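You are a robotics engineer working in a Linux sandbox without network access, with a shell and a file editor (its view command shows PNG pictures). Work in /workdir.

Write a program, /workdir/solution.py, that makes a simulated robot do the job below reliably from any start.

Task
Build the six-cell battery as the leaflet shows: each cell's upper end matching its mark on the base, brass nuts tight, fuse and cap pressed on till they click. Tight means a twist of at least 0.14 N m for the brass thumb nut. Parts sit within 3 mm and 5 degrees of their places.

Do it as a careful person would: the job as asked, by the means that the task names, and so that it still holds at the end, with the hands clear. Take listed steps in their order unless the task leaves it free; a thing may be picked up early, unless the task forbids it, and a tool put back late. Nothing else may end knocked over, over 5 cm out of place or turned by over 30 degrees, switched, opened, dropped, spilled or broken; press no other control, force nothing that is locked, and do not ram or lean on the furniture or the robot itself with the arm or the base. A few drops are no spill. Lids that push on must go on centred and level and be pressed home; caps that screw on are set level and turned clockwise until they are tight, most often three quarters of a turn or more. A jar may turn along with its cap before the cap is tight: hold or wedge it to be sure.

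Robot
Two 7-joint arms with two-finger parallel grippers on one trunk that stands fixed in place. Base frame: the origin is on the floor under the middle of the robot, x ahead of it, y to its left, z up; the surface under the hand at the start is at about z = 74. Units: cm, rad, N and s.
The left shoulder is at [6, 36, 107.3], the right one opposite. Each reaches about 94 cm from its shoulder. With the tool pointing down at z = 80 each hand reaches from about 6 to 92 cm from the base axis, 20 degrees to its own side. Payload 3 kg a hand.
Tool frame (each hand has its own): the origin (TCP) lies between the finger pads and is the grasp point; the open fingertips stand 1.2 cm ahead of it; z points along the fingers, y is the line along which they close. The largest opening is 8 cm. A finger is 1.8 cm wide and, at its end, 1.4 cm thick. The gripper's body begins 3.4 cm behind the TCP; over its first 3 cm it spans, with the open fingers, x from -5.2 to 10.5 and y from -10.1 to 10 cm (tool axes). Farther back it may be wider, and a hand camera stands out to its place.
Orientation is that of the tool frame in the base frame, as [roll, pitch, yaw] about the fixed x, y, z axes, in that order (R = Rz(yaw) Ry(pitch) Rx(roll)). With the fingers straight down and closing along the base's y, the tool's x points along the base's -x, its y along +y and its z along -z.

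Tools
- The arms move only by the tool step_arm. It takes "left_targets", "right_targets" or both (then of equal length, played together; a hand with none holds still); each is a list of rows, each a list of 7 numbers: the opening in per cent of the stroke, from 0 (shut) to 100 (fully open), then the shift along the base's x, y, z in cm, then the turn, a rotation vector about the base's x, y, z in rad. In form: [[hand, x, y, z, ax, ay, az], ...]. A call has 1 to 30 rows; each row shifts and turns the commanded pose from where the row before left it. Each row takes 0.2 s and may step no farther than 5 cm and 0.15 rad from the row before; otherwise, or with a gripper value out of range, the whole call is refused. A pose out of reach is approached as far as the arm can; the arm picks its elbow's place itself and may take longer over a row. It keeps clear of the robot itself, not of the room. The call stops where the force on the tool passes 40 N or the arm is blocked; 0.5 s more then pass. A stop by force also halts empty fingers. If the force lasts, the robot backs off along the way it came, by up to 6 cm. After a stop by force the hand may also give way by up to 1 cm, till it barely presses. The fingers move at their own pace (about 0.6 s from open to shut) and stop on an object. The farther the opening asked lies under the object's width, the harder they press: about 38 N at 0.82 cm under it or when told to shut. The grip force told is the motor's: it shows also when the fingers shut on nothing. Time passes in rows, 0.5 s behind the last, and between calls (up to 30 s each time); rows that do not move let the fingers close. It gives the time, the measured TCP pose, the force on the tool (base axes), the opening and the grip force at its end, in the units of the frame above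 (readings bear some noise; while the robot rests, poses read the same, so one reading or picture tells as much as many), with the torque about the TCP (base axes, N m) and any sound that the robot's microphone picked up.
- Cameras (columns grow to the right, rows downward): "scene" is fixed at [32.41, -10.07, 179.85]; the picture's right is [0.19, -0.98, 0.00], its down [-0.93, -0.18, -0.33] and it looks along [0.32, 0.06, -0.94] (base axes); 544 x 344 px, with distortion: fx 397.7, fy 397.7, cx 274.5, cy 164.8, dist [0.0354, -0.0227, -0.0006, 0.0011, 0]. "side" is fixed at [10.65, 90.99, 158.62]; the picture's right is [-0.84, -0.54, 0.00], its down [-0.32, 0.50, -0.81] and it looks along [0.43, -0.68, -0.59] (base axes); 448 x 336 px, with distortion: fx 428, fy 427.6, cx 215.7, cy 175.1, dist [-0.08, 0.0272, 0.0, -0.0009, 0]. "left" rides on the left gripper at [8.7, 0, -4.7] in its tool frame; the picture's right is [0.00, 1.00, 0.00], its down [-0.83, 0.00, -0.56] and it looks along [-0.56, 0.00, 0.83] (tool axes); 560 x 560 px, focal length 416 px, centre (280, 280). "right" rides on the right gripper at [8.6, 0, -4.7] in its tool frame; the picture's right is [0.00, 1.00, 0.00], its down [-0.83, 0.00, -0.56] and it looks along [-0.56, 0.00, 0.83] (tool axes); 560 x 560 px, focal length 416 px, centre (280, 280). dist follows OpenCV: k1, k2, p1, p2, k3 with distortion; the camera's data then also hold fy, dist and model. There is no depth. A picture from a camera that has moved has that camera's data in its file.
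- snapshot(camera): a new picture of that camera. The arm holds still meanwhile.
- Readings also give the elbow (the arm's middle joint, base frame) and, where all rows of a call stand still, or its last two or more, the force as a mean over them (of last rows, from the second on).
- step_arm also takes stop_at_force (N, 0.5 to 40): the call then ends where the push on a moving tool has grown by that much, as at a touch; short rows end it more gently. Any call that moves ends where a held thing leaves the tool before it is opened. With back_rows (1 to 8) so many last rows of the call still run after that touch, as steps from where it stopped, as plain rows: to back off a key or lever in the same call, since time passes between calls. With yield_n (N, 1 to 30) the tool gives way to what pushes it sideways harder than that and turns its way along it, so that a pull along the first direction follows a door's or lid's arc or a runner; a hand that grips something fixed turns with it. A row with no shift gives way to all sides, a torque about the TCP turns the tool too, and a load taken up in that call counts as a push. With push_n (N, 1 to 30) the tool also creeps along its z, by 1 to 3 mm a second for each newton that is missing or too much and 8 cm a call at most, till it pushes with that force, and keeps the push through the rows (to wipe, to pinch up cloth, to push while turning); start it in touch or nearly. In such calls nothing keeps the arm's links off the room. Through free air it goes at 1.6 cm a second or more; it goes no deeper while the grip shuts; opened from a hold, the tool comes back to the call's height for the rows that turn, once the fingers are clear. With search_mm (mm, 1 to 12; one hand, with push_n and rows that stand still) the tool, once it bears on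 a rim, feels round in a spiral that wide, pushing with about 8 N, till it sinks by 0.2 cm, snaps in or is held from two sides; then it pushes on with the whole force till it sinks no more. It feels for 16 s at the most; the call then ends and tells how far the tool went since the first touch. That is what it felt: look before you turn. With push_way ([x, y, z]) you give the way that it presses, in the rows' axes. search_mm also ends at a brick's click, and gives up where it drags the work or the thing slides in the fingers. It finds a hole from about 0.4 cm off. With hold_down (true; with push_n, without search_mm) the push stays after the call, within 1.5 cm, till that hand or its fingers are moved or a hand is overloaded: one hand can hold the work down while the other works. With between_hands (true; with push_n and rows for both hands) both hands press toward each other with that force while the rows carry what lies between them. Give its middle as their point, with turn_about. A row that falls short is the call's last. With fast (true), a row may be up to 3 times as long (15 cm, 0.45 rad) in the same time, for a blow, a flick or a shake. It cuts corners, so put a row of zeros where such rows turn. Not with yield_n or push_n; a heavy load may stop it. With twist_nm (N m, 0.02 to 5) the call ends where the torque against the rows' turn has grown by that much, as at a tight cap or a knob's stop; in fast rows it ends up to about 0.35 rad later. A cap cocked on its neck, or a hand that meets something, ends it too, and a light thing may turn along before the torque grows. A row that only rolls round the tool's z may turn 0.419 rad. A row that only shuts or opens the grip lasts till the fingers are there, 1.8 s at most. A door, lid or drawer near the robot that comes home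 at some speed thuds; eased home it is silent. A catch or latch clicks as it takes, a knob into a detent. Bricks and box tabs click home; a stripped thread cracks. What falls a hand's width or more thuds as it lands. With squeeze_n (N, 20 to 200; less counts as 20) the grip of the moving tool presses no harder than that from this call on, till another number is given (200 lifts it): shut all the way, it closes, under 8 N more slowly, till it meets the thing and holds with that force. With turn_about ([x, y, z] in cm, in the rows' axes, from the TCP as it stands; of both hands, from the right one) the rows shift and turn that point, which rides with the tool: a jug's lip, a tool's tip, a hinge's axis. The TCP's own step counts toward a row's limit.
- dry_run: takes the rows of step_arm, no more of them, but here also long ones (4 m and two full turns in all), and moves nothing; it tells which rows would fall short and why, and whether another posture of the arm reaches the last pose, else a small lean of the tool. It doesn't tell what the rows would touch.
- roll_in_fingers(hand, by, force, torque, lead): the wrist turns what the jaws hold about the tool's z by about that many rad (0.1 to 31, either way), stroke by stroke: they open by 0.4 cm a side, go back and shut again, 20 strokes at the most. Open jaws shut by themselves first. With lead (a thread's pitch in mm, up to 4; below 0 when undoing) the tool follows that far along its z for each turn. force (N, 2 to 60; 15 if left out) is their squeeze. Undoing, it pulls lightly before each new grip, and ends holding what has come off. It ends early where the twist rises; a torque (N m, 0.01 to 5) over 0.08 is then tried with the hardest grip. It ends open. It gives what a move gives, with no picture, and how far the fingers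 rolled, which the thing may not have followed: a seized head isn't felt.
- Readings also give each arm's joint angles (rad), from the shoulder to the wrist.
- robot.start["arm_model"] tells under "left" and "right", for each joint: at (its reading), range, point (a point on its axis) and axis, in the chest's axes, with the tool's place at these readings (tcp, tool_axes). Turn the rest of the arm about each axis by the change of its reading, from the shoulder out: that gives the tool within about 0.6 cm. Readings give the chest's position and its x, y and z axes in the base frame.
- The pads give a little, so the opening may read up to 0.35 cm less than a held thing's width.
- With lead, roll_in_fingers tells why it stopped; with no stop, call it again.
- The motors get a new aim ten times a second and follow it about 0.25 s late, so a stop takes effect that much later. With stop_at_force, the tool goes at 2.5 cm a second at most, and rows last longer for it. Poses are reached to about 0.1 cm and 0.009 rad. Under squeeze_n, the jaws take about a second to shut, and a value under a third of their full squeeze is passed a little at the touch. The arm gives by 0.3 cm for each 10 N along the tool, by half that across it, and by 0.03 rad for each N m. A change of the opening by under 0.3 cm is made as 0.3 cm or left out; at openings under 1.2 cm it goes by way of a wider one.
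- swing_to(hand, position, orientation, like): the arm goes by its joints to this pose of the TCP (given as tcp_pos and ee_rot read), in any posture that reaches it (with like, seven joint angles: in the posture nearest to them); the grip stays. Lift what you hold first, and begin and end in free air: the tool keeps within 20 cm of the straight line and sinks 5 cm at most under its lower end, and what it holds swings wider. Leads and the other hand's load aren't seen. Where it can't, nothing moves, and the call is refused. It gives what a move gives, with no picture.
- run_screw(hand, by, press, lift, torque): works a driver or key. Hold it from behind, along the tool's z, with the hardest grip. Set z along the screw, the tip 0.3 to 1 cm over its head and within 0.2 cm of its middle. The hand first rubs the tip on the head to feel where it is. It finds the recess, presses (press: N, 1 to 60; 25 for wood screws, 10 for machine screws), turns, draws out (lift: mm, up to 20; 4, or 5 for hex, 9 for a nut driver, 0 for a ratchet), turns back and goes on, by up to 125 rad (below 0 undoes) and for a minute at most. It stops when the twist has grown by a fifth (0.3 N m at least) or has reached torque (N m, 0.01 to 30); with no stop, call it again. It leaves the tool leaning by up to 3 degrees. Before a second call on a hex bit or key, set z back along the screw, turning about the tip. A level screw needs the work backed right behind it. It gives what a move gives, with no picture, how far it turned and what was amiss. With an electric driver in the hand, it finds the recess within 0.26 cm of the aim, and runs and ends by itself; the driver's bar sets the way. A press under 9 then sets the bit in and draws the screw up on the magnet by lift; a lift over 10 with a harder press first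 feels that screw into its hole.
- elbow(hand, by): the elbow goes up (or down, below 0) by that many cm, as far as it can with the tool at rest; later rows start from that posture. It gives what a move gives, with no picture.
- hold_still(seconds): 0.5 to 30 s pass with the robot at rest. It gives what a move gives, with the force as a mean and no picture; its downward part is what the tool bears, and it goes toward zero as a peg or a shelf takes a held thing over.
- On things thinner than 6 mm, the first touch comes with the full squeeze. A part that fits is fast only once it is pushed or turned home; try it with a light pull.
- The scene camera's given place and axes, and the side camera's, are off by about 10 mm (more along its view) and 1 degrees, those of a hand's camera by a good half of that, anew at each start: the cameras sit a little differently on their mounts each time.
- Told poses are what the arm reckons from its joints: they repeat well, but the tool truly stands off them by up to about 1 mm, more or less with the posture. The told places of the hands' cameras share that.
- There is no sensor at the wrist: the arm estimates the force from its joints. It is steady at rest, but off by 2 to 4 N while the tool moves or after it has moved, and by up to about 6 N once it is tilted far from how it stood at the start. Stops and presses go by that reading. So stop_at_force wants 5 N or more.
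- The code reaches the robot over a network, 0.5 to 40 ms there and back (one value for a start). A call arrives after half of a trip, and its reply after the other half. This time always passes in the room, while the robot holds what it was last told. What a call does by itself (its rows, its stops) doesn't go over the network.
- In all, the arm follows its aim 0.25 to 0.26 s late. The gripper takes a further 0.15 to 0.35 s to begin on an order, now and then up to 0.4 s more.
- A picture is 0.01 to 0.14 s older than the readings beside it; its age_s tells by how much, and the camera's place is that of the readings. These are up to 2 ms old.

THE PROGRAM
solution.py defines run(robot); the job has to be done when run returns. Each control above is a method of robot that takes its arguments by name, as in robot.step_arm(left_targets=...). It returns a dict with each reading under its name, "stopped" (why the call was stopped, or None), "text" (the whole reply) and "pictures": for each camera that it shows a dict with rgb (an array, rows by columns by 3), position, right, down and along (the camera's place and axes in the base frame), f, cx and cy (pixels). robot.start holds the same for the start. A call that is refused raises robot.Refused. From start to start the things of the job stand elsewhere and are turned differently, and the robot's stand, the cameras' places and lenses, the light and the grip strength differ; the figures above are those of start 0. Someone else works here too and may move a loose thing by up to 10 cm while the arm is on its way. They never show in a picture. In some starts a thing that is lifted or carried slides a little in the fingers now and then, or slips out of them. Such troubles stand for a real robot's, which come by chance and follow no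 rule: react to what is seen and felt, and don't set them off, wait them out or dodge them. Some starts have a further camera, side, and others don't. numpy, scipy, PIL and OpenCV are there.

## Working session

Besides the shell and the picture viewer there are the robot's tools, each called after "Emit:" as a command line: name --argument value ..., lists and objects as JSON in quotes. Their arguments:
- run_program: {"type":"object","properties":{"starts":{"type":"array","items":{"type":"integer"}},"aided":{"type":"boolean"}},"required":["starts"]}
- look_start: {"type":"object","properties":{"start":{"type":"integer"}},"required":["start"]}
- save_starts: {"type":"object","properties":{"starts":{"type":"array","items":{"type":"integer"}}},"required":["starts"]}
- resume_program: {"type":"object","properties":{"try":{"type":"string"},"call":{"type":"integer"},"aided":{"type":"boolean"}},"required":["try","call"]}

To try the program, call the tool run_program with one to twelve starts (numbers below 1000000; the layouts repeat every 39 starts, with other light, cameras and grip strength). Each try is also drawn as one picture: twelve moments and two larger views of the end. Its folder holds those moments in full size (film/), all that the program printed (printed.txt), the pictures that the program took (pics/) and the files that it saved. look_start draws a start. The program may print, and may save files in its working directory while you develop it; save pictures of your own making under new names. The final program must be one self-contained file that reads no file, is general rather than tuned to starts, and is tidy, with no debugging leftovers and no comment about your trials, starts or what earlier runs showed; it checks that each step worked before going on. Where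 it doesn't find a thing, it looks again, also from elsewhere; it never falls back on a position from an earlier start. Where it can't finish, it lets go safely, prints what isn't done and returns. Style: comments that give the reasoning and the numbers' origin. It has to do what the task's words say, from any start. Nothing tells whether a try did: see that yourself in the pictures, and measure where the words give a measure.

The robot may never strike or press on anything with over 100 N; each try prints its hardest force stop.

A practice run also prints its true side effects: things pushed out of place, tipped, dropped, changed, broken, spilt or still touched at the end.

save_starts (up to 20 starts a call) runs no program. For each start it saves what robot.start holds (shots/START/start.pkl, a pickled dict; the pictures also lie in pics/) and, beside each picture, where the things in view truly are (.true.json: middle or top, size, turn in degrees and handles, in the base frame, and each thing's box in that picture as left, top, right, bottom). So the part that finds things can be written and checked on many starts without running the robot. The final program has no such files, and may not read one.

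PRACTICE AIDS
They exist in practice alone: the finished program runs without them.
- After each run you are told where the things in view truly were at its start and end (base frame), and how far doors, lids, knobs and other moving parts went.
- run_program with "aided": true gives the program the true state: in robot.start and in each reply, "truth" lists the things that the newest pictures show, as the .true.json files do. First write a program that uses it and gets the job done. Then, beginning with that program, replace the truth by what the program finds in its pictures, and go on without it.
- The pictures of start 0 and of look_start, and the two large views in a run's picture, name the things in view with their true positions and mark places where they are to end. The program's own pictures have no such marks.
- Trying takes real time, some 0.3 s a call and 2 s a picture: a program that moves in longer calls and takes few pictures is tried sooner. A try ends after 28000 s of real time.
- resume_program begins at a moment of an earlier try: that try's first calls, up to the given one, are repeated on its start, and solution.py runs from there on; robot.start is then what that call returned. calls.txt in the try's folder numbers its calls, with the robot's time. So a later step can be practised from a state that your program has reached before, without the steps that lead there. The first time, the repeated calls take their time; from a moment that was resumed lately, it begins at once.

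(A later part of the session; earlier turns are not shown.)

```bash
cd /workdir && ls && ./sm 047 && wc -l src/*.py
```

```text
build.py
dev.py
ds.py
exp
lg
lib0.py
ls_
mont.py
old
pics
runs
shots
slips.py
sm
solution.py
src
start0
t1.py
t2.py
t3.py
t4.py
t5.py
t6.py
t7.py
tab.py
tbuilt.py
tfind.py
tfuse.py
tgrey.py
tl.py
tleaf.py
tlying.py
tlying2.py
tmp
tplan.py
troom.py
trouble.py
tview.py
why.py
zstat.py
122 1756.5 vba li bl pl mi pl pl' mi pl [plus cell slipped out of fingers] vpl vpl pl mi gr [contact board slipped out of finge] co co [cover slipped out of fingers] co nu10.58 vnu nu10.54 vfu fu10.83 P20* ca10.34 P20*
127 1552.7 vgr li bl pl mi pl mi pl mi gr co co nu10.53 vnu nu10.52 vfu fu vfu fu10.85 P20* ca10.35 P20*
144 1426.3 vpl vnu li bl pl mi pl mi pl mi gr co co [nut is no longer where it was] nu10.57 nu10.58 fu10.88 P20 P28* ca10.32 P20*
146 1429.5 vba li bl pl mi pl mi pl mi gr co co nu10.51 [fingers did not get hold of nut] nu10.57 fu10.81 P20* ca10.36 P20*
149 1628.9 li bl pl mi pl mi pl vmi mi gr gr' gr' [contact board slipped out of finge] co co nu [nut slipped out of fingers] vnu nu10.51 vnu nu10.54 fu vfu fu10.95 P20* [cap is not where it seemed to be] ca10.76 ca'10.76 ca'10.35 P20*
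150 1309.8 li bl bl' pl mi mi' pl mi pl mi gr gr' gr' co co nu10.55 nu10.59 fu10.86 P20* ca10.37 P20*
151 1479.0 vba li bl pl mi pl mi pl mi gr co co nu10.53 nu10.57 fu10.67 P20* ca10.8 ca'10.8 ca'10.81 vca ca10.32 P20*
153 1557.7 li bl pl mi mi' mi' pl mi pl mi gr gr' gr' vgr gr gr' co co nu10.48 nu10.71 nu'10.54 vfu fu10.8 P20* ca10.33 P20*
156 1316.2 vfu li bl pl mi pl vmi mi pl mi gr vco co co nu10.5 nu10.53 fu11.05 P20 P28* ca10.34 P20*
157 1309.8 li bl pl mi pl mi pl mi gr co co nu10.57 vnu nu10.56 vfu fu10.88 P20* ca10.38 P20*
158 1298.6 li bl pl mi pl mi pl mi gr co co nu10.5 nu10.57 [fuse is no longer where it was] vfu fu11.05 P20* ca10.38 P20*
159 1715.5 vba li bl pl mi pl mi pl mi gr gr' co co nu10.49 nu10.49 [battery is no longer where it was] vfu fu11.02 P20 P28* ca10.4 P20*
    78 src/_dbg.py
    84 src/a_geometry.py
   330 src/b_vision.py
   140 src/c_parts.py
   234 src/d_find.py
   105 src/e_room.py
   270 src/f_arm.py
   465 src/g_plan.py
   375 src/h_job.py
   396 src/i_build.py
    12 src/z_run.py
  2489 total
```

```bash
cd /workdir; cat sm; cat lg; cat ls_; cat build.py
```

```text
#!/usr/bin/env python3
# one-line-per-step summary of runs
import sys,glob,re
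for d in sorted(glob.glob('/workdir/runs/'+sys.argv[1]+'*')):
    out=[]; 
    for l in open(d+'/log.txt'):
        w=l.split()
        if len(w)<2: continue
        if w[1]=='PUT' and 'None' not in l: out.append(w[3][:2]+('' if '(0, 0)' in l else "'"))
        elif w[1]=='IN' and out and out[-1][:2] in('nu','fu','ca'): out[-1]+=w[2]+('*' if w[3]=='True' else '')
        elif w[1]=='TROUBLE': out.append('['+' '.join(w[2:]).replace('the ','')[:34]+']')
        elif w[1]=='DOWN' and w[2]!='TO': out.append('v'+w[2][:2])
        elif w[1]=='PRESSED': out.append('P'+w[2]+('*' if w[4]=='True' else ''))
    print(d[-2:] if d[-3]=='t' else d.split('start')[-1],w[0],' '.join(out))
#!/bin/bash
d=$(ls -d /workdir/runs/${1:-*}* | sort | tail -1)
sed -E "s/ \| stops so far: [0-9]+, the hardest at [0-9]+ N//; s/step_arm \{//; s/_targets//; s/np.float64//g" $d/log.txt
#!/bin/bash
/workdir/lg $1 | grep -vE "^ *[0-9.]+     ('|picture|\+|swing)" | cut -c1-${2:-170}
import sys,glob
# python3 build.py [experiment.py] [--final]
final='--final' in sys.argv
args=[a for a in sys.argv[1:] if not a.startswith('--')]
parts=[open(f).read() for f in sorted(glob.glob('/workdir/src/[a-y]_*.py'))]
tail="".join(open(a).read() for a in args) if args else open('/workdir/src/z_run.py').read()
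if not final: parts.insert(1,open('/workdir/src/_dbg.py').read())
s=''.join(p.rstrip('\n')+'\n\n\n' for p in parts)+tail
opt=dict(a[2:].split('=') for a in sys.argv[1:] if a.startswith('--') and '=' in a)
if 'resume' in opt:
    r,n=opt['resume'].split(':'); r=sorted(glob.glob(f'/workdir/runs/{r}*'))[0]; s=s.replace('RESUME = None',f'RESUME = ({r!r}, {n})'); print(r,n)
if '--quick' in sys.argv: s=s.replace('QUICK = False','QUICK = True')
if 'limit' in opt: s=s.replace('LIMIT = 1500','LIMIT = '+opt['limit'])
if final: s=''.join(l for l in s.splitlines(True) if not l.rstrip().endswith('#DBG'))
open('/workdir/solution.py','w').write(s)
compile(s,'solution.py','exec'); print(len(s.splitlines()),'lines')
```

```bash
cd /workdir && for s in 146 122; do echo == $s; grep -nE "stops so far: [1-9]" runs/047_start$s/log.txt | head -1 | cut -c1-300; n=$(grep -nE "stops so far: [1-9]" runs/047_start$s/log.txt | head -1 | cut -d: -f1); done; grep -nE "40 N|force" runs/047_start146/log.txt | cut -c1-260 | head -20; grep -nE "40 N|force" runs/047_start122/log.txt | cut -c1-260 | head
```

```text
== 146
917: 845.5     +step_arm {'left_targets': 1, 'squeeze_n': 200} t=785.5 L[42.54, -0.68, 75.27] F[2.0, 2.1, 2.2] w3.04 J[0.3, 0.6, 0.4, 2.3, -0.6, 0.4, -0.4] | stops so far: 1, the hardest at 40 N / stopped in row 1 (left hand): the force on the tool passed its limit at 40 N (the readings are from aft
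== 122
1439:1526.4     +step_arm {'right_targets': 13, 'twist_nm': 0.3} t=1355.7 R[51.81, -8.72, 85.42] F[0.0, -0.6, 0.5] w1.94 J[0.8, 0.3, -0.3, 2.3, 0.2, 0.5, -0.5] | stops so far: 1, the hardest at 40 N / stopped in row 9 (right hand): the force on the tool passed its limit at 40 N (the readings are fro
105: 318.4     +step_arm {'right_targets': 1, 'stop_at_force': 8} t=158.6 R[58.52, 11.22, 85.97] F[1.6, 0.5, 2.9] w1.65 J[0.4, 0.8, 0.4, 1.5, -0.4, 0.9, -0.8] | 
108: 319.7     +step_arm {'right_targets': 11, 'stop_at_force': 7} t=161.3 R[58.53, 11.29, 83.02] F[0.6, 0.9, 2.0] w1.65 J[0.4, 0.8, 0.4, 1.5, -0.4, 0.9, -0.8] | 
112: 321.3     +step_arm {'right_targets': 4, 'stop_at_force': 6} t=165.5 R[45.82, 12.94, 83.08] F[3.3, -0.2, 1.4] w0.42 J[0.4, 0.6, 0.5, 1.9, -0.4, 0.7, -0.6] | 
189: 415.2     +step_arm {'left_targets': 1, 'stop_at_force': 8} t=245.7 L[57.82, 35.75, 79.71] F[1.6, 1.7, 1.2] w4.0 J[-0.0, 0.4, 0.0, 2.3, -0.0, 0.4, -1.6] | 
192: 416.2     +step_arm {'left_targets': 10, 'stop_at_force': 7} t=248.3 L[57.89, 35.77, 76.73] F[0.1, 0.7, 0.6] w4.0 J[-0.0, 0.5, 0.0, 2.3, -0.1, 0.3, -1.6] | 
209: 424.5     +step_arm {'left_targets': 1, 'stop_at_force': 8} t=258.1 L[49.99, 13.56, 86.52] F[1.1, 1.4, -1.6] w2.68 J[0.4, 0.2, 0.1, 2.4, -0.0, 0.5, 0.6] | 
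219: 427.8     +step_arm {'left_targets': 9, 'stop_at_force': 7} t=265.3 L[49.93, 13.5, 84.87] F[-2.0, 2.1, -2.0] w2.68 J[0.4, 0.2, 0.1, 2.4, -0.0, 0.5, 0.6] | 
223: 429.5     +step_arm {'left_targets': 15, 'stop_at_force': 7} t=268.9 L[49.9, 13.54, 77.76] F[1.2, 1.6, -0.9] w2.68 J[0.4, 0.4, 0.0, 2.4, -0.1, 0.3, 0.7] | 
247: 436.7     +step_arm {'left_targets': 1, 'stop_at_force': 8} t=281.3 L[43.25, 22.66, 78.53] F[-0.1, 1.8, 1.0] w3.98 J[0.1, 0.3, 0.2, 2.7, -0.3, 0.2, -1.6] | 
250: 437.8     +step_arm {'left_targets': 11, 'stop_at_force': 7} t=284.1 L[43.24, 22.72, 75.54] F[0.4, 1.4, -0.5] w3.98 J[0.1, 0.4, 0.1, 2.7, -0.4, 0.1, -1.5] | 
267: 446.8     +step_arm {'left_targets': 1, 'stop_at_force': 8} t=297.1 L[50.08, 13.55, 86.81] F[1.1, 2.7, -0.4] w2.75 J[0.1, 0.2, 0.4, 2.4, -0.1, 0.5, 0.7] | 
276: 451.0     +step_arm {'left_targets': 9, 'stop_at_force': 7} t=303.3 L[49.86, 13.53, 85.24] F[-0.2, 3.4, -1.7] w2.75 J[0.1, 0.3, 0.4, 2.4, -0.2, 0.5, 0.7] | 
280: 453.2     +step_arm {'left_targets': 15, 'stop_at_force': 7} t=306.9 L[49.87, 13.53, 77.7] F[0.3, 2.8, -0.7] w2.75 J[0.2, 0.5, 0.2, 2.4, -0.3, 0.3, 0.8] | 
313: 466.6     +step_arm {'left_targets': 1, 'stop_at_force': 8} t=322.5 L[48.93, 4.87, 83.4] F[-0.2, 0.4, -0.7] w3.3 J[-0.0, 0.4, 0.6, 2.3, -0.5, 0.6, -0.6] | 
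316: 467.8     +step_arm {'left_targets': 10, 'stop_at_force': 7} t=325.1 L[48.93, 4.89, 80.46] F[0.5, 4.0, -0.4] w3.3 J[0.0, 0.5, 0.6, 2.3, -0.6, 0.5, -0.5] | 
333: 475.6     +step_arm {'left_targets': 9, 'stop_at_force': 8} t=337.7 L[48.13, 13.14, 83.6] F[1.4, 0.4, -1.1] w2.02 J[0.1, 0.3, 0.4, 2.5, -0.3, 0.4, 0.9] | 
340: 480.0     +step_arm {'left_targets': 11, 'stop_at_force': 12} t=342.5 L[48.0, 13.15, 82.05] F[3.0, 3.0, 8.5] w2.02 J[0.1, 0.3, 0.4, 2.5, -0.4, 0.4, 0.9] | 
368: 493.0     +step_arm {'right_targets': 1, 'stop_at_force': 8} t=361.6 R[74.12, -8.23, 84.14] F[1.4, 1.1, 1.6] w3.3 J[0.2, 0.9, 0.3, 1.4, -0.3, 0.9, -0.5] | 
371: 494.0     +step_arm {'right_targets': 11, 'stop_at_force': 7} t=364.4 R[74.13, -8.2, 81.2] F[2.0, 0.1, 2.3] w3.3 J[0.2, 0.9, 0.3, 1.3, -0.3, 0.9, -0.5] | 
388: 501.2     +step_arm {'right_targets': 9, 'stop_at_force': 8} t=376.6 R[50.4, 13.53, 83.85] F[2.4, 1.3, 1.7] w2.02 J[0.6, 0.7, 0.3, 1.7, -0.3, 0.8, 0.9] | 
105: 337.7     +step_arm {'left_targets': 1, 'stop_at_force': 8} t=160.8 L[59.63, -8.11, 85.98] F[0.3, -0.6, 2.1] w1.69 J[0.3, 0.8, 0.4, 1.6, -0.4, 0.9, -0.6] | 
108: 339.1     +step_arm {'left_targets': 11, 'stop_at_force': 7} t=163.6 L[59.65, -8.21, 83.0] F[-0.8, -0.7, 3.6] w1.69 J[0.3, 0.8, 0.4, 1.6, -0.4, 0.8, -0.6] | 
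112: 340.5     +step_arm {'left_targets': 3, 'stop_at_force': 6} t=167.5 L[51.82, -8.65, 85.03] F[1.5, 0.6, 2.3] w0.4 J[0.4, 0.6, 0.5, 1.8, -0.4, 0.8, -0.5] | stopped in row 2 (left hand): the force on the tool changed by as much as was asked; the commanded po
201: 472.2     +step_arm {'left_targets': 1, 'stop_at_force': 8} t=274.8 L[42.14, 19.61, 78.37] F[0.6, 0.3, 1.7] w4.0 J[0.4, 0.3, 0.0, 2.7, -0.1, 0.1, -1.5] | 
204: 473.2     +step_arm {'left_targets': 10, 'stop_at_force': 7} t=277.4 L[42.17, 19.61, 75.37] F[1.8, -1.1, 2.6] w4.0 J[0.4, 0.4, 0.0, 2.7, -0.1, 0.0, -1.4] | 
221: 479.0     +step_arm {'left_targets': 1, 'stop_at_force': 8} t=287.8 L[55.76, -8.58, 86.66] F[-0.5, -0.1, 1.7] w2.66 J[0.7, 0.6, 0.0, 1.8, -0.0, 0.8, 0.8] | 
227: 480.8     +step_arm {'left_targets': 9, 'stop_at_force': 7} t=291.2 L[55.88, -8.56, 85.05] F[0.5, -0.3, 3.4] w2.66 J[0.7, 0.6, -0.0, 1.8, -0.0, 0.7, 0.8] | 
231: 482.6     +step_arm {'left_targets': 15, 'stop_at_force': 7} t=294.9 L[55.88, -8.56, 77.84] F[1.6, -0.5, 2.5] w2.66 J[0.7, 0.8, -0.0, 1.7, -0.0, 0.6, 0.8] | 
255: 489.8     +step_arm {'left_targets': 1, 'stop_at_force': 8} t=306.7 L[75.01, 21.34, 80.03] F[0.7, 0.9, 3.4] w4.0 J[0.0, 0.8, 0.2, 1.5, -0.2, 0.8, -1.2] | 
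258: 490.9     +step_arm {'left_targets': 11, 'stop_at_force': 7} t=309.5 L[75.08, 21.24, 77.01] F[0.5, -0.1, 2.2] w4.0 J[0.0, 0.9, 0.2, 1.5, -0.3, 0.7, -1.2] | 
```

```bash
cd /workdir && for d in runs/047*; do echo "== $d"; grep -E " STROKE| NUT" $d/log.txt | cut -c1-150 | tail -12; done | head -170
```

```text
== runs/047_start122
1588.5 NUT 0.65 [-8.067  0.369 10.038]
1596.3 NUT 0.74 [8.196 0.053 9.992]
1611.4 STROKE 5.21 True -1.07 18.4
1613.4 NUT 0.68 [ 8.092 -0.061 10.019]
1621.2 STROKE 0.7 True 0.7 35.5
1623.2 NUT 0.75 [ 8.252  0.048 10.014]
1633.0 STROKE 5.03 False 1.39 19.6
1635.0 NUT 0.64 [ 8.089  0.038 10.012]
1643.8 STROKE 0.7 False 0.44 35.1
1646.0 NUT 0.77 [ 8.194  0.023 10.009]
1653.6 STROKE 0.7 False 0.04 35.4
1655.4 NUT 0.77 [ 8.202  0.077 10.022]
== runs/047_start127
1281.6 NUT 0.73 [-8.057  0.132 10.059]
1291.6 NUT 0.79 [ 8.322 -0.078 10.048]
1300.1 STROKE 1.07 True 1.08 18.1
1303.4 NUT 0.78 [ 8.312 -0.207 10.033]
1314.2 STROKE 0.7 True 0.7 23.7
1317.3 NUT 0.83 [ 8.317 -0.314 10.013]
1338.6 STROKE 5.03 False -2.11 19.4
1341.3 NUT 0.78 [ 8.454 -0.553  9.933]
1351.3 STROKE 0.7 False 0.09 24.4
1353.3 NUT 0.8 [ 8.624 -0.587  9.974]
1360.6 STROKE 0.7 False 0.12 23.9
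1363.0 NUT 0.82 [ 8.695 -0.592  9.994]
== runs/047_start144
1230.6 NUT 0.84 [-8.223  0.016  9.999]
1238.7 STROKE 0.7 False 0.15 36.0
1241.0 NUT 0.75 [-8.287 -0.036 10.013]
1250.8 STROKE 0.7 False 0.35 36.6
1252.9 NUT 0.8 [-8.279 -0.07  10.03 ]
1261.3 NUT 0.86 [ 8.242 -0.085 10.087]
1273.9 STROKE 4.14 False 2.35 19.4
1276.3 NUT 0.86 [ 8.241 -0.17  10.084]
1281.7 STROKE 0.7 False 0.22 35.8
1284.0 NUT 0.87 [ 8.249 -0.217 10.077]
1291.8 STROKE 0.7 False 0.21 35.8
1294.3 NUT 0.86 [ 8.248 -0.231 10.08 ]
== runs/047_start146
1261.6 NUT 0.33 [-8.367  0.026  9.942]
1269.7 STROKE 0.7 False 0.17 39.0
1272.2 NUT 0.79 [-8.316  0.086  9.983]
1280.0 STROKE 0.7 False 0.37 38.7
1282.6 NUT 0.82 [-8.289  0.039 10.005]
1290.5 NUT 0.85 [ 8.163  0.038 10.029]
1302.6 STROKE 4.7 True -1.58 19.8
1304.9 NUT 0.77 [ 8.091 -0.081 10.034]
1312.5 STROKE 0.7 False 0.17 39.4
1314.8 NUT 0.86 [ 8.084 -0.143 10.057]
1322.1 STROKE 0.7 False 0.21 39.5
1325.1 NUT 0.81 [ 8.089 -0.145 10.026]
== runs/047_start149
1328.0 NUT 0.91 [-8.35  -0.032 10.029]
1338.2 NUT 0.76 [ 8.207 -0.106 10.026]
1353.2 STROKE 5.24 False 2.74 14.5
1356.1 NUT 0.76 [ 8.218 -0.176 10.022]
1363.4 STROKE 0.7 False 0.11 28.2
1365.8 NUT 0.76 [ 8.183 -0.183 10.08 ]
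1376.3 STROKE 0.7 True 0.69 28.2
1378.6 NUT 0.72 [ 8.182 -0.129 10.053]
1390.7 STROKE 5.03 False 1.09 15.0
1393.2 NUT 0.92 [ 8.31  -0.198 10.057]
1400.7 STROKE 0.7 False 0.13 27.8
1403.6 NUT 0.74 [ 8.25  -0.202 10.034]
== runs/047_start150
1137.0 NUT 0.73 [-8.154 -0.13   9.969]
1146.6 STROKE 5.03 False 0.61 17.7
1148.3 NUT 0.85 [-8.217 -0.081  9.95 ]
1157.6 STROKE 0.7 False 0.17 41.8
1160.2 NUT 0.73 [-8.115 -0.169  9.963]
1170.0 NUT 0.79 [ 8.336 -0.014 10.052]
1183.1 STROKE 2.01 True 2.01 18.1
1185.9 NUT 0.88 [ 8.295 -0.085 10.013]
1193.3 STROKE 0.7 False 0.11 42.3
1195.8 NUT 0.82 [ 8.393 -0.072 10.037]
1203.5 STROKE 0.7 False 0.11 41.7
1207.0 NUT 0.83 [ 8.437 -0.077 10.072]
== runs/047_start151
1229.3 NUT 0.95 [-8.293  0.055 10.049]
1249.0 STROKE 5.03 True -1.26 18.9
1252.5 NUT 0.83 [-8.302  0.123 10.035]
1263.5 STROKE 0.7 False 0.33 45.3
1266.3 NUT 0.91 [-8.339  0.113 10.009]
1275.6 NUT 0.8 [ 8.216  0.021 10.033]
1286.7 STROKE 2.24 True 2.24 16.4
1288.8 NUT 0.78 [ 8.162 -0.024 10.049]
1296.9 STROKE 0.7 False 0.07 44.9
1299.4 NUT 0.78 [ 8.156 -0.014 10.045]
1306.0 STROKE 0.7 False 0.1 44.8
1308.3 NUT 0.8 [ 8.177 -0.001 10.045]
== runs/047_start153
1332.6 NUT 0.81 [-8.157 -0.205  9.96 ]
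1343.3 NUT 0.91 [ 8.317 -0.087 10.057]
1356.5 STROKE 4.22 True -2.06 18.3
1359.0 NUT 0.84 [ 8.14  -0.133  9.978]
1368.3 STROKE 0.7 False 0.35 36.8
1370.4 NUT 0.88 [ 8.208 -0.222 10.051]
1382.0 STROKE 0.7 True 0.7 37.2
1384.4 NUT 0.94 [ 8.181 -0.275 10.069]
1398.1 STROKE 5.03 True -1.26 17.6
1400.7 NUT 0.77 [ 8.185 -0.263  9.974]
1411.5 STROKE 0.7 False 0.45 36.8
1414.3 NUT 0.9 [ 8.234 -0.391 10.009]
== runs/047_start156
1117.2 NUT 0.84 [-8.165 -0.007  9.961]
1126.0 STROKE 0.7 False 0.08 29.2
1128.7 NUT 0.94 [-8.22  -0.018 10.013]
1135.9 STROKE 0.7 False 0.14 29.1
1138.2 NUT 0.9 [-8.266 -0.043 10.045]
1146.6 NUT 0.85 [ 8.387 -0.075 10.098]
1157.2 STROKE 1.65 False 1.05 16.7
1159.9 NUT 0.92 [ 8.455 -0.285 10.105]
1173.5 STROKE 0.7 False 0.68 29.4
1176.6 NUT 0.93 [ 8.397 -0.307 10.119]
1185.8 STROKE 0.7 False 0.15 28.6
1188.4 NUT 0.91 [ 8.466 -0.287 10.095]
== runs/047_start157
1090.6 NUT 0.76 [-8.23   0.069  9.969]
1101.1 NUT 0.71 [ 8.27  -0.011 10.004]
1123.7 STROKE 5.24 True -1.05 16.1
1126.3 NUT 0.76 [ 8.18  -0.115 10.002]
1132.4 STROKE 0.7 False 0.01 27.5
1134.6 NUT 0.77 [ 8.201 -0.067  9.976]
1142.7 STROKE 0.7 True 0.7 28.3
1145.2 NUT 0.81 [ 8.224 -0.071 10.019]
1156.2 STROKE 5.03 False 0.88 14.7
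1159.1 NUT 0.51 [ 8.144 -0.14  10.025]
1166.1 STROKE 0.7 False 0.04 27.8
1169.4 NUT 0.77 [ 8.222 -0.153  9.992]
== runs/047_start158
1002.7 NUT 0.82 [-8.208  0.007 10.043]
1009.8 STROKE 0.7 False 0.23 37.1
1011.4 NUT 0.84 [-8.289 -0.056 10.064]
1017.2 STROKE 0.7 False 0.24 36.9
1018.9 NUT 0.81 [-8.309 -0.04  10.055]
1026.4 NUT 0.69 [ 8.227  0.034 10.063]
1034.3 STROKE 3.67 False 0.89 16.7
1036.7 NUT 0.78 [ 8.225 -0.    10.06 ]
1044.8 STROKE 0.7 False 0.08 36.5
1047.0 NUT 0.7 [ 8.248  0.028 10.059]
1055.6 STROKE 0.7 False 0.11 36.8
1058.7 NUT 0.7 [ 8.229  0.087 10.06 ]
== runs/047_start159
1534.2 STROKE 0.7 True 0.7 26.5
1536.4 NUT 0.87 [ 8.29  -0.097  9.981]
1549.0 STROKE 5.03 True -1.26 17.0
1551.3 NUT 0.79 [ 8.233 -0.214  9.997]
1558.7 STROKE 0.7 True 0.7 25.9
1560.7 NUT 0.85 [ 8.377 -0.201  9.979]
1573.1 STROKE 5.03 True -1.26 17.1
1575.8 NUT 0.79 [ 8.322 -0.26   9.955]
1583.3 STROKE 0.7 False 0.19 26.2
1585.6 NUT 0.84 [ 8.404 -0.185  9.941]
1594.1 STROKE 0.7 False 0.42 25.8
1596.6 NUT 0.86 [ 8.384 -0.228  9.917]
```

```bash
cd /workdir && sed -n 905,925p runs/047_start146/log.txt | sed -E "s/ \| stops so far: [0-9]+, the hardest at [0-9]+ N//; s/step_arm \{//; s/_targets//" | cut -c1-420; echo; sed -n 1425,1450p runs/047_start122/log.txt | sed -E "s/ \| stops so far: [0-9]+, the hardest at [0-9]+ N//; s/step_arm \{//; s/_targets//" | cut -c1-420
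```

```text
 841.2     picture 202 left
 842.7 LIES [(1, np.float64(0.84)), (126, np.float64(0.46)), (176, np.float64(0.58))]
 842.7 INSPECT nut 0.87 [42.551 -0.728 74.031] 1 [ 0.024  0.002 -0.002  0.006 -0.046  0.001]
 842.7 SHELF 74.03 table 1.0
 842.7 SHELF 74.03 wood 0.0
 842.8 STATE 676 12
 843.4 PICK 0.42 left nut
 843.9     +'left': 7} t=781.3 L[42.68, -0.71, 78.15] F[1.2, 0.8, -0.6] w3.19 J[0.3, 0.5, 0.4, 2.3, -0.5, 0.4, -0.4] | 
 844.1     +'left': 1, 'stop_at_force': 8} t=782.1 L[42.71, -0.71, 78.18] F[1.2, 1.1, -0.8] w3.19 J[0.3, 0.5, 0.4, 2.3, -0.5, 0.4, -0.4] | 
 844.6     picture 203 left
 844.6 TAKE left nut 0.93 cost 0.0 lean 0 True [-0.025 -0.008  0.     0.     0.    -0.   ]
 845.2     +'left': 10, 'stop_at_force': 7} t=784.6 L[42.64, -0.71, 75.27] F[1.8, 2.7, 1.8] w3.21 J[0.3, 0.6, 0.4, 2.3, -0.6, 0.4, -0.4] | 
 845.5     +'left': 1, 'squeeze_n': 200} t=785.5 L[42.54, -0.68, 75.27] F[2.0, 2.1, 2.2] w3.04 J[0.3, 0.6, 0.4, 2.3, -0.6, 0.4, -0.4] / stopped in row 1 (left hand): the force on the tool passed its limit at 40 N (the readings are from after the stop); the commanded pose is now the measured one
 845.5 GRIP 3.04 1.95
 845.7     +'left': 1} t=786.2 L[42.57, -0.7, 75.27] F[2.1, 2.5, 2.2] w3.04 J[0.3, 0.6, 0.4, 2.3, -0.6, 0.4, -0.4]
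 845.9     +'left': 1} t=786.9 L[42.67, -0.79, 78.24] F[3.6, 2.3, 3.1] w3.04 J[0.3, 0.5, 0.4, 2.3, -0.5, 0.4, -0.4]
 845.9 TROUBLE the fingers did not get hold of the nut
 846.3 TRUTH base[54.0, 14.1, 79.4]y7t0 link strip[54.0, 14.1, 75.3]y7t0 black cell holder[54.0, 14.1, 76.2]y-172t0 grey cell holder[54.0, 14.1, 82.2]y7t0 contact board[54.0, 14.2, 83.8]y7t0 cover[54.0, 14.1, 83.5]y7t0 cell[52.9, 14.0, 79.1]y-151t0 cell[60.0, 15.0, 79.1]y-151t180 cell[57.6, 14.6, 79.1]y-41t0 cell[50.4, 13.7, 79.1]y-151t180 cell[48.1, 13.3, 79.1]y178t0 cell[55.2, 14.3, 79.1]y-151t180 nut[42.6, -0.8, 7
 846.3 STATE 685 12
 846.7     +'left': 5} t=788.5 L[42.7, -0.77, 99.86] F[0.3, 3.4, -0.5] w3.04 J[0.1, 0.0, 0.7, 2.3, -0.0, 0.9, -0.8]
 847.2     +swing_to {'hand': 'left'} t=790.4 L[39.9, 50.04, 110.01] F[-0.5, 0.1, 0.9] w3.04 J[-0.4, -0.6, 0.0, 2.6, 0.0, 1.2, -0.4]

1492.1     +'right': 30} t=1332.4 R[52.0, -8.88, 85.59] F[0.7, 1.4, 0.8] w2.99 J[0.5, 0.3, 0.1, 2.3, -0.0, 0.5, -2.3] | 
1492.8     +'right': 8} t=1334.5 R[51.95, -8.81, 85.57] F[1.3, 0.6, 0.1] w2.99 J[0.2, 0.3, 0.3, 2.3, -0.2, 0.6, -3.3] | 
1496.1     +'right': 1, 'squeeze_n': 20} t=1336.3 R[52.0, -8.84, 85.59] F[1.6, -2.5, 1.5] w1.91 J[0.2, 0.3, 0.3, 2.3, -0.2, 0.6, -3.3] | 
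1498.8     +'right': 1} t=1337.0 R[52.0, -8.9, 85.58] F[0.8, -1.2, 3.3] w1.91 J[0.2, 0.3, 0.3, 2.3, -0.2, 0.6, -3.3] | 
1510.2     +'right': 13, 'twist_nm': 0.3} t=1340.2 R[51.94, -8.85, 85.47] F[-0.5, -1.2, -0.5] w1.91 J[1.2, 0.4, -0.6, 2.3, 0.4, 0.6, 1.5] | 
1510.2 STROKE 5.2 True -1.08 17.4
1512.4     +'right': 1} t=1341.3 R[51.95, -8.84, 85.48] F[2.3, 0.4, -1.1] w2.99 J[1.2, 0.4, -0.6, 2.3, 0.4, 0.6, 1.5] | 
1513.0     picture 334 right
1513.2 NUT 0.71 [ 8.235 -0.179 10.095]
1513.4     +'right': 1} t=1342.2 R[51.92, -8.74, 85.5] F[2.2, -1.5, 1.2] w2.99 J[1.2, 0.4, -0.6, 2.3, 0.4, 0.6, 1.5] | 
1515.1     +'right': 30} t=1348.7 R[51.94, -8.76, 85.5] F[0.7, 0.1, -0.7] w2.99 J[0.4, 0.3, 0.1, 2.3, -0.1, 0.5, -2.3] | 
1515.7     +'right': 8} t=1350.9 R[51.96, -8.75, 85.53] F[2.9, 0.7, 1.9] w2.99 J[0.3, 0.3, 0.3, 2.3, -0.2, 0.5, -3.3] | 
1517.9     +'right': 1, 'squeeze_n': 20} t=1352.6 R[52.01, -8.8, 85.54] F[3.2, -1.4, -0.5] w1.91 J[0.3, 0.3, 0.3, 2.3, -0.2, 0.6, -3.3] | 
1519.8     +'right': 1} t=1353.4 R[52.01, -8.82, 85.54] F[3.7, 0.4, 2.3] w1.91 J[0.3, 0.3, 0.3, 2.3, -0.2, 0.5, -3.3] | 
1526.4     +'right': 13, 'twist_nm': 0.3} t=1355.7 R[51.81, -8.72, 85.42] F[0.0, -0.6, 0.5] w1.94 J[0.8, 0.3, -0.3, 2.3, 0.2, 0.5, -0.5] / stopped in row 9 (right hand): the force on the tool passed its limit at 40 N (the readings are from after the stop); the commanded pose is now the measured one
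1526.4 STROKE 5.2 False 3.04 18.4
1527.8     +'right': 1} t=1356.6 R[51.81, -8.72, 85.42] F[0.0, 0.9, 0.5] w3.02 J[0.8, 0.3, -0.3, 2.3, 0.2, 0.5, -0.5]
1528.5     picture 335 right
1528.6 NUT 0.73 [ 8.342 -0.241 10.074]
1528.8     +'right': 1} t=1357.5 R[51.84, -8.72, 85.58] F[1.1, 0.2, 1.0] w3.02 J[0.8, 0.3, -0.3, 2.3, 0.2, 0.6, -0.5]
1529.2     +'right': 4} t=1358.8 R[51.81, -8.7, 85.54] F[2.0, 0.6, 1.2] w3.02 J[0.7, 0.3, -0.2, 2.3, 0.1, 0.5, -0.9]
1531.0     +'right': 1, 'squeeze_n': 200} t=1360.0 R[51.82, -8.71, 85.55] F[1.8, -0.1, 0.5] w1.91 J[0.7, 0.3, -0.2, 2.3, 0.1, 0.5, -0.9]
1533.1     +'right': 1} t=1360.7 R[51.82, -8.71, 85.55] F[1.4, -0.4, 2.8] w1.91 J[0.7, 0.3, -0.2, 2.3, 0.1, 0.5, -0.9]
1535.4     +'right': 5, 'twist_nm': 0.22} t=1361.6 R[51.83, -8.69, 85.54] F[3.6, 1.9, 0.2] w1.87 J[0.7, 0.3, -0.2, 2.3, 0.1, 0.5, -0.8] / stopped in row 2 (right hand): the torque grew by the amount asked; the commanded pose is now the measured one
1535.4 STROKE 0.7 False 0.04 35.0
1536.9     +'right': 1} t=1362.7 R[51.82, -8.69, 85.54] F[3.4, 0.7, 0.0] w2.99 J[0.7, 0.3, -0.2, 2.3, 0.1, 0.5, -0.8]
```

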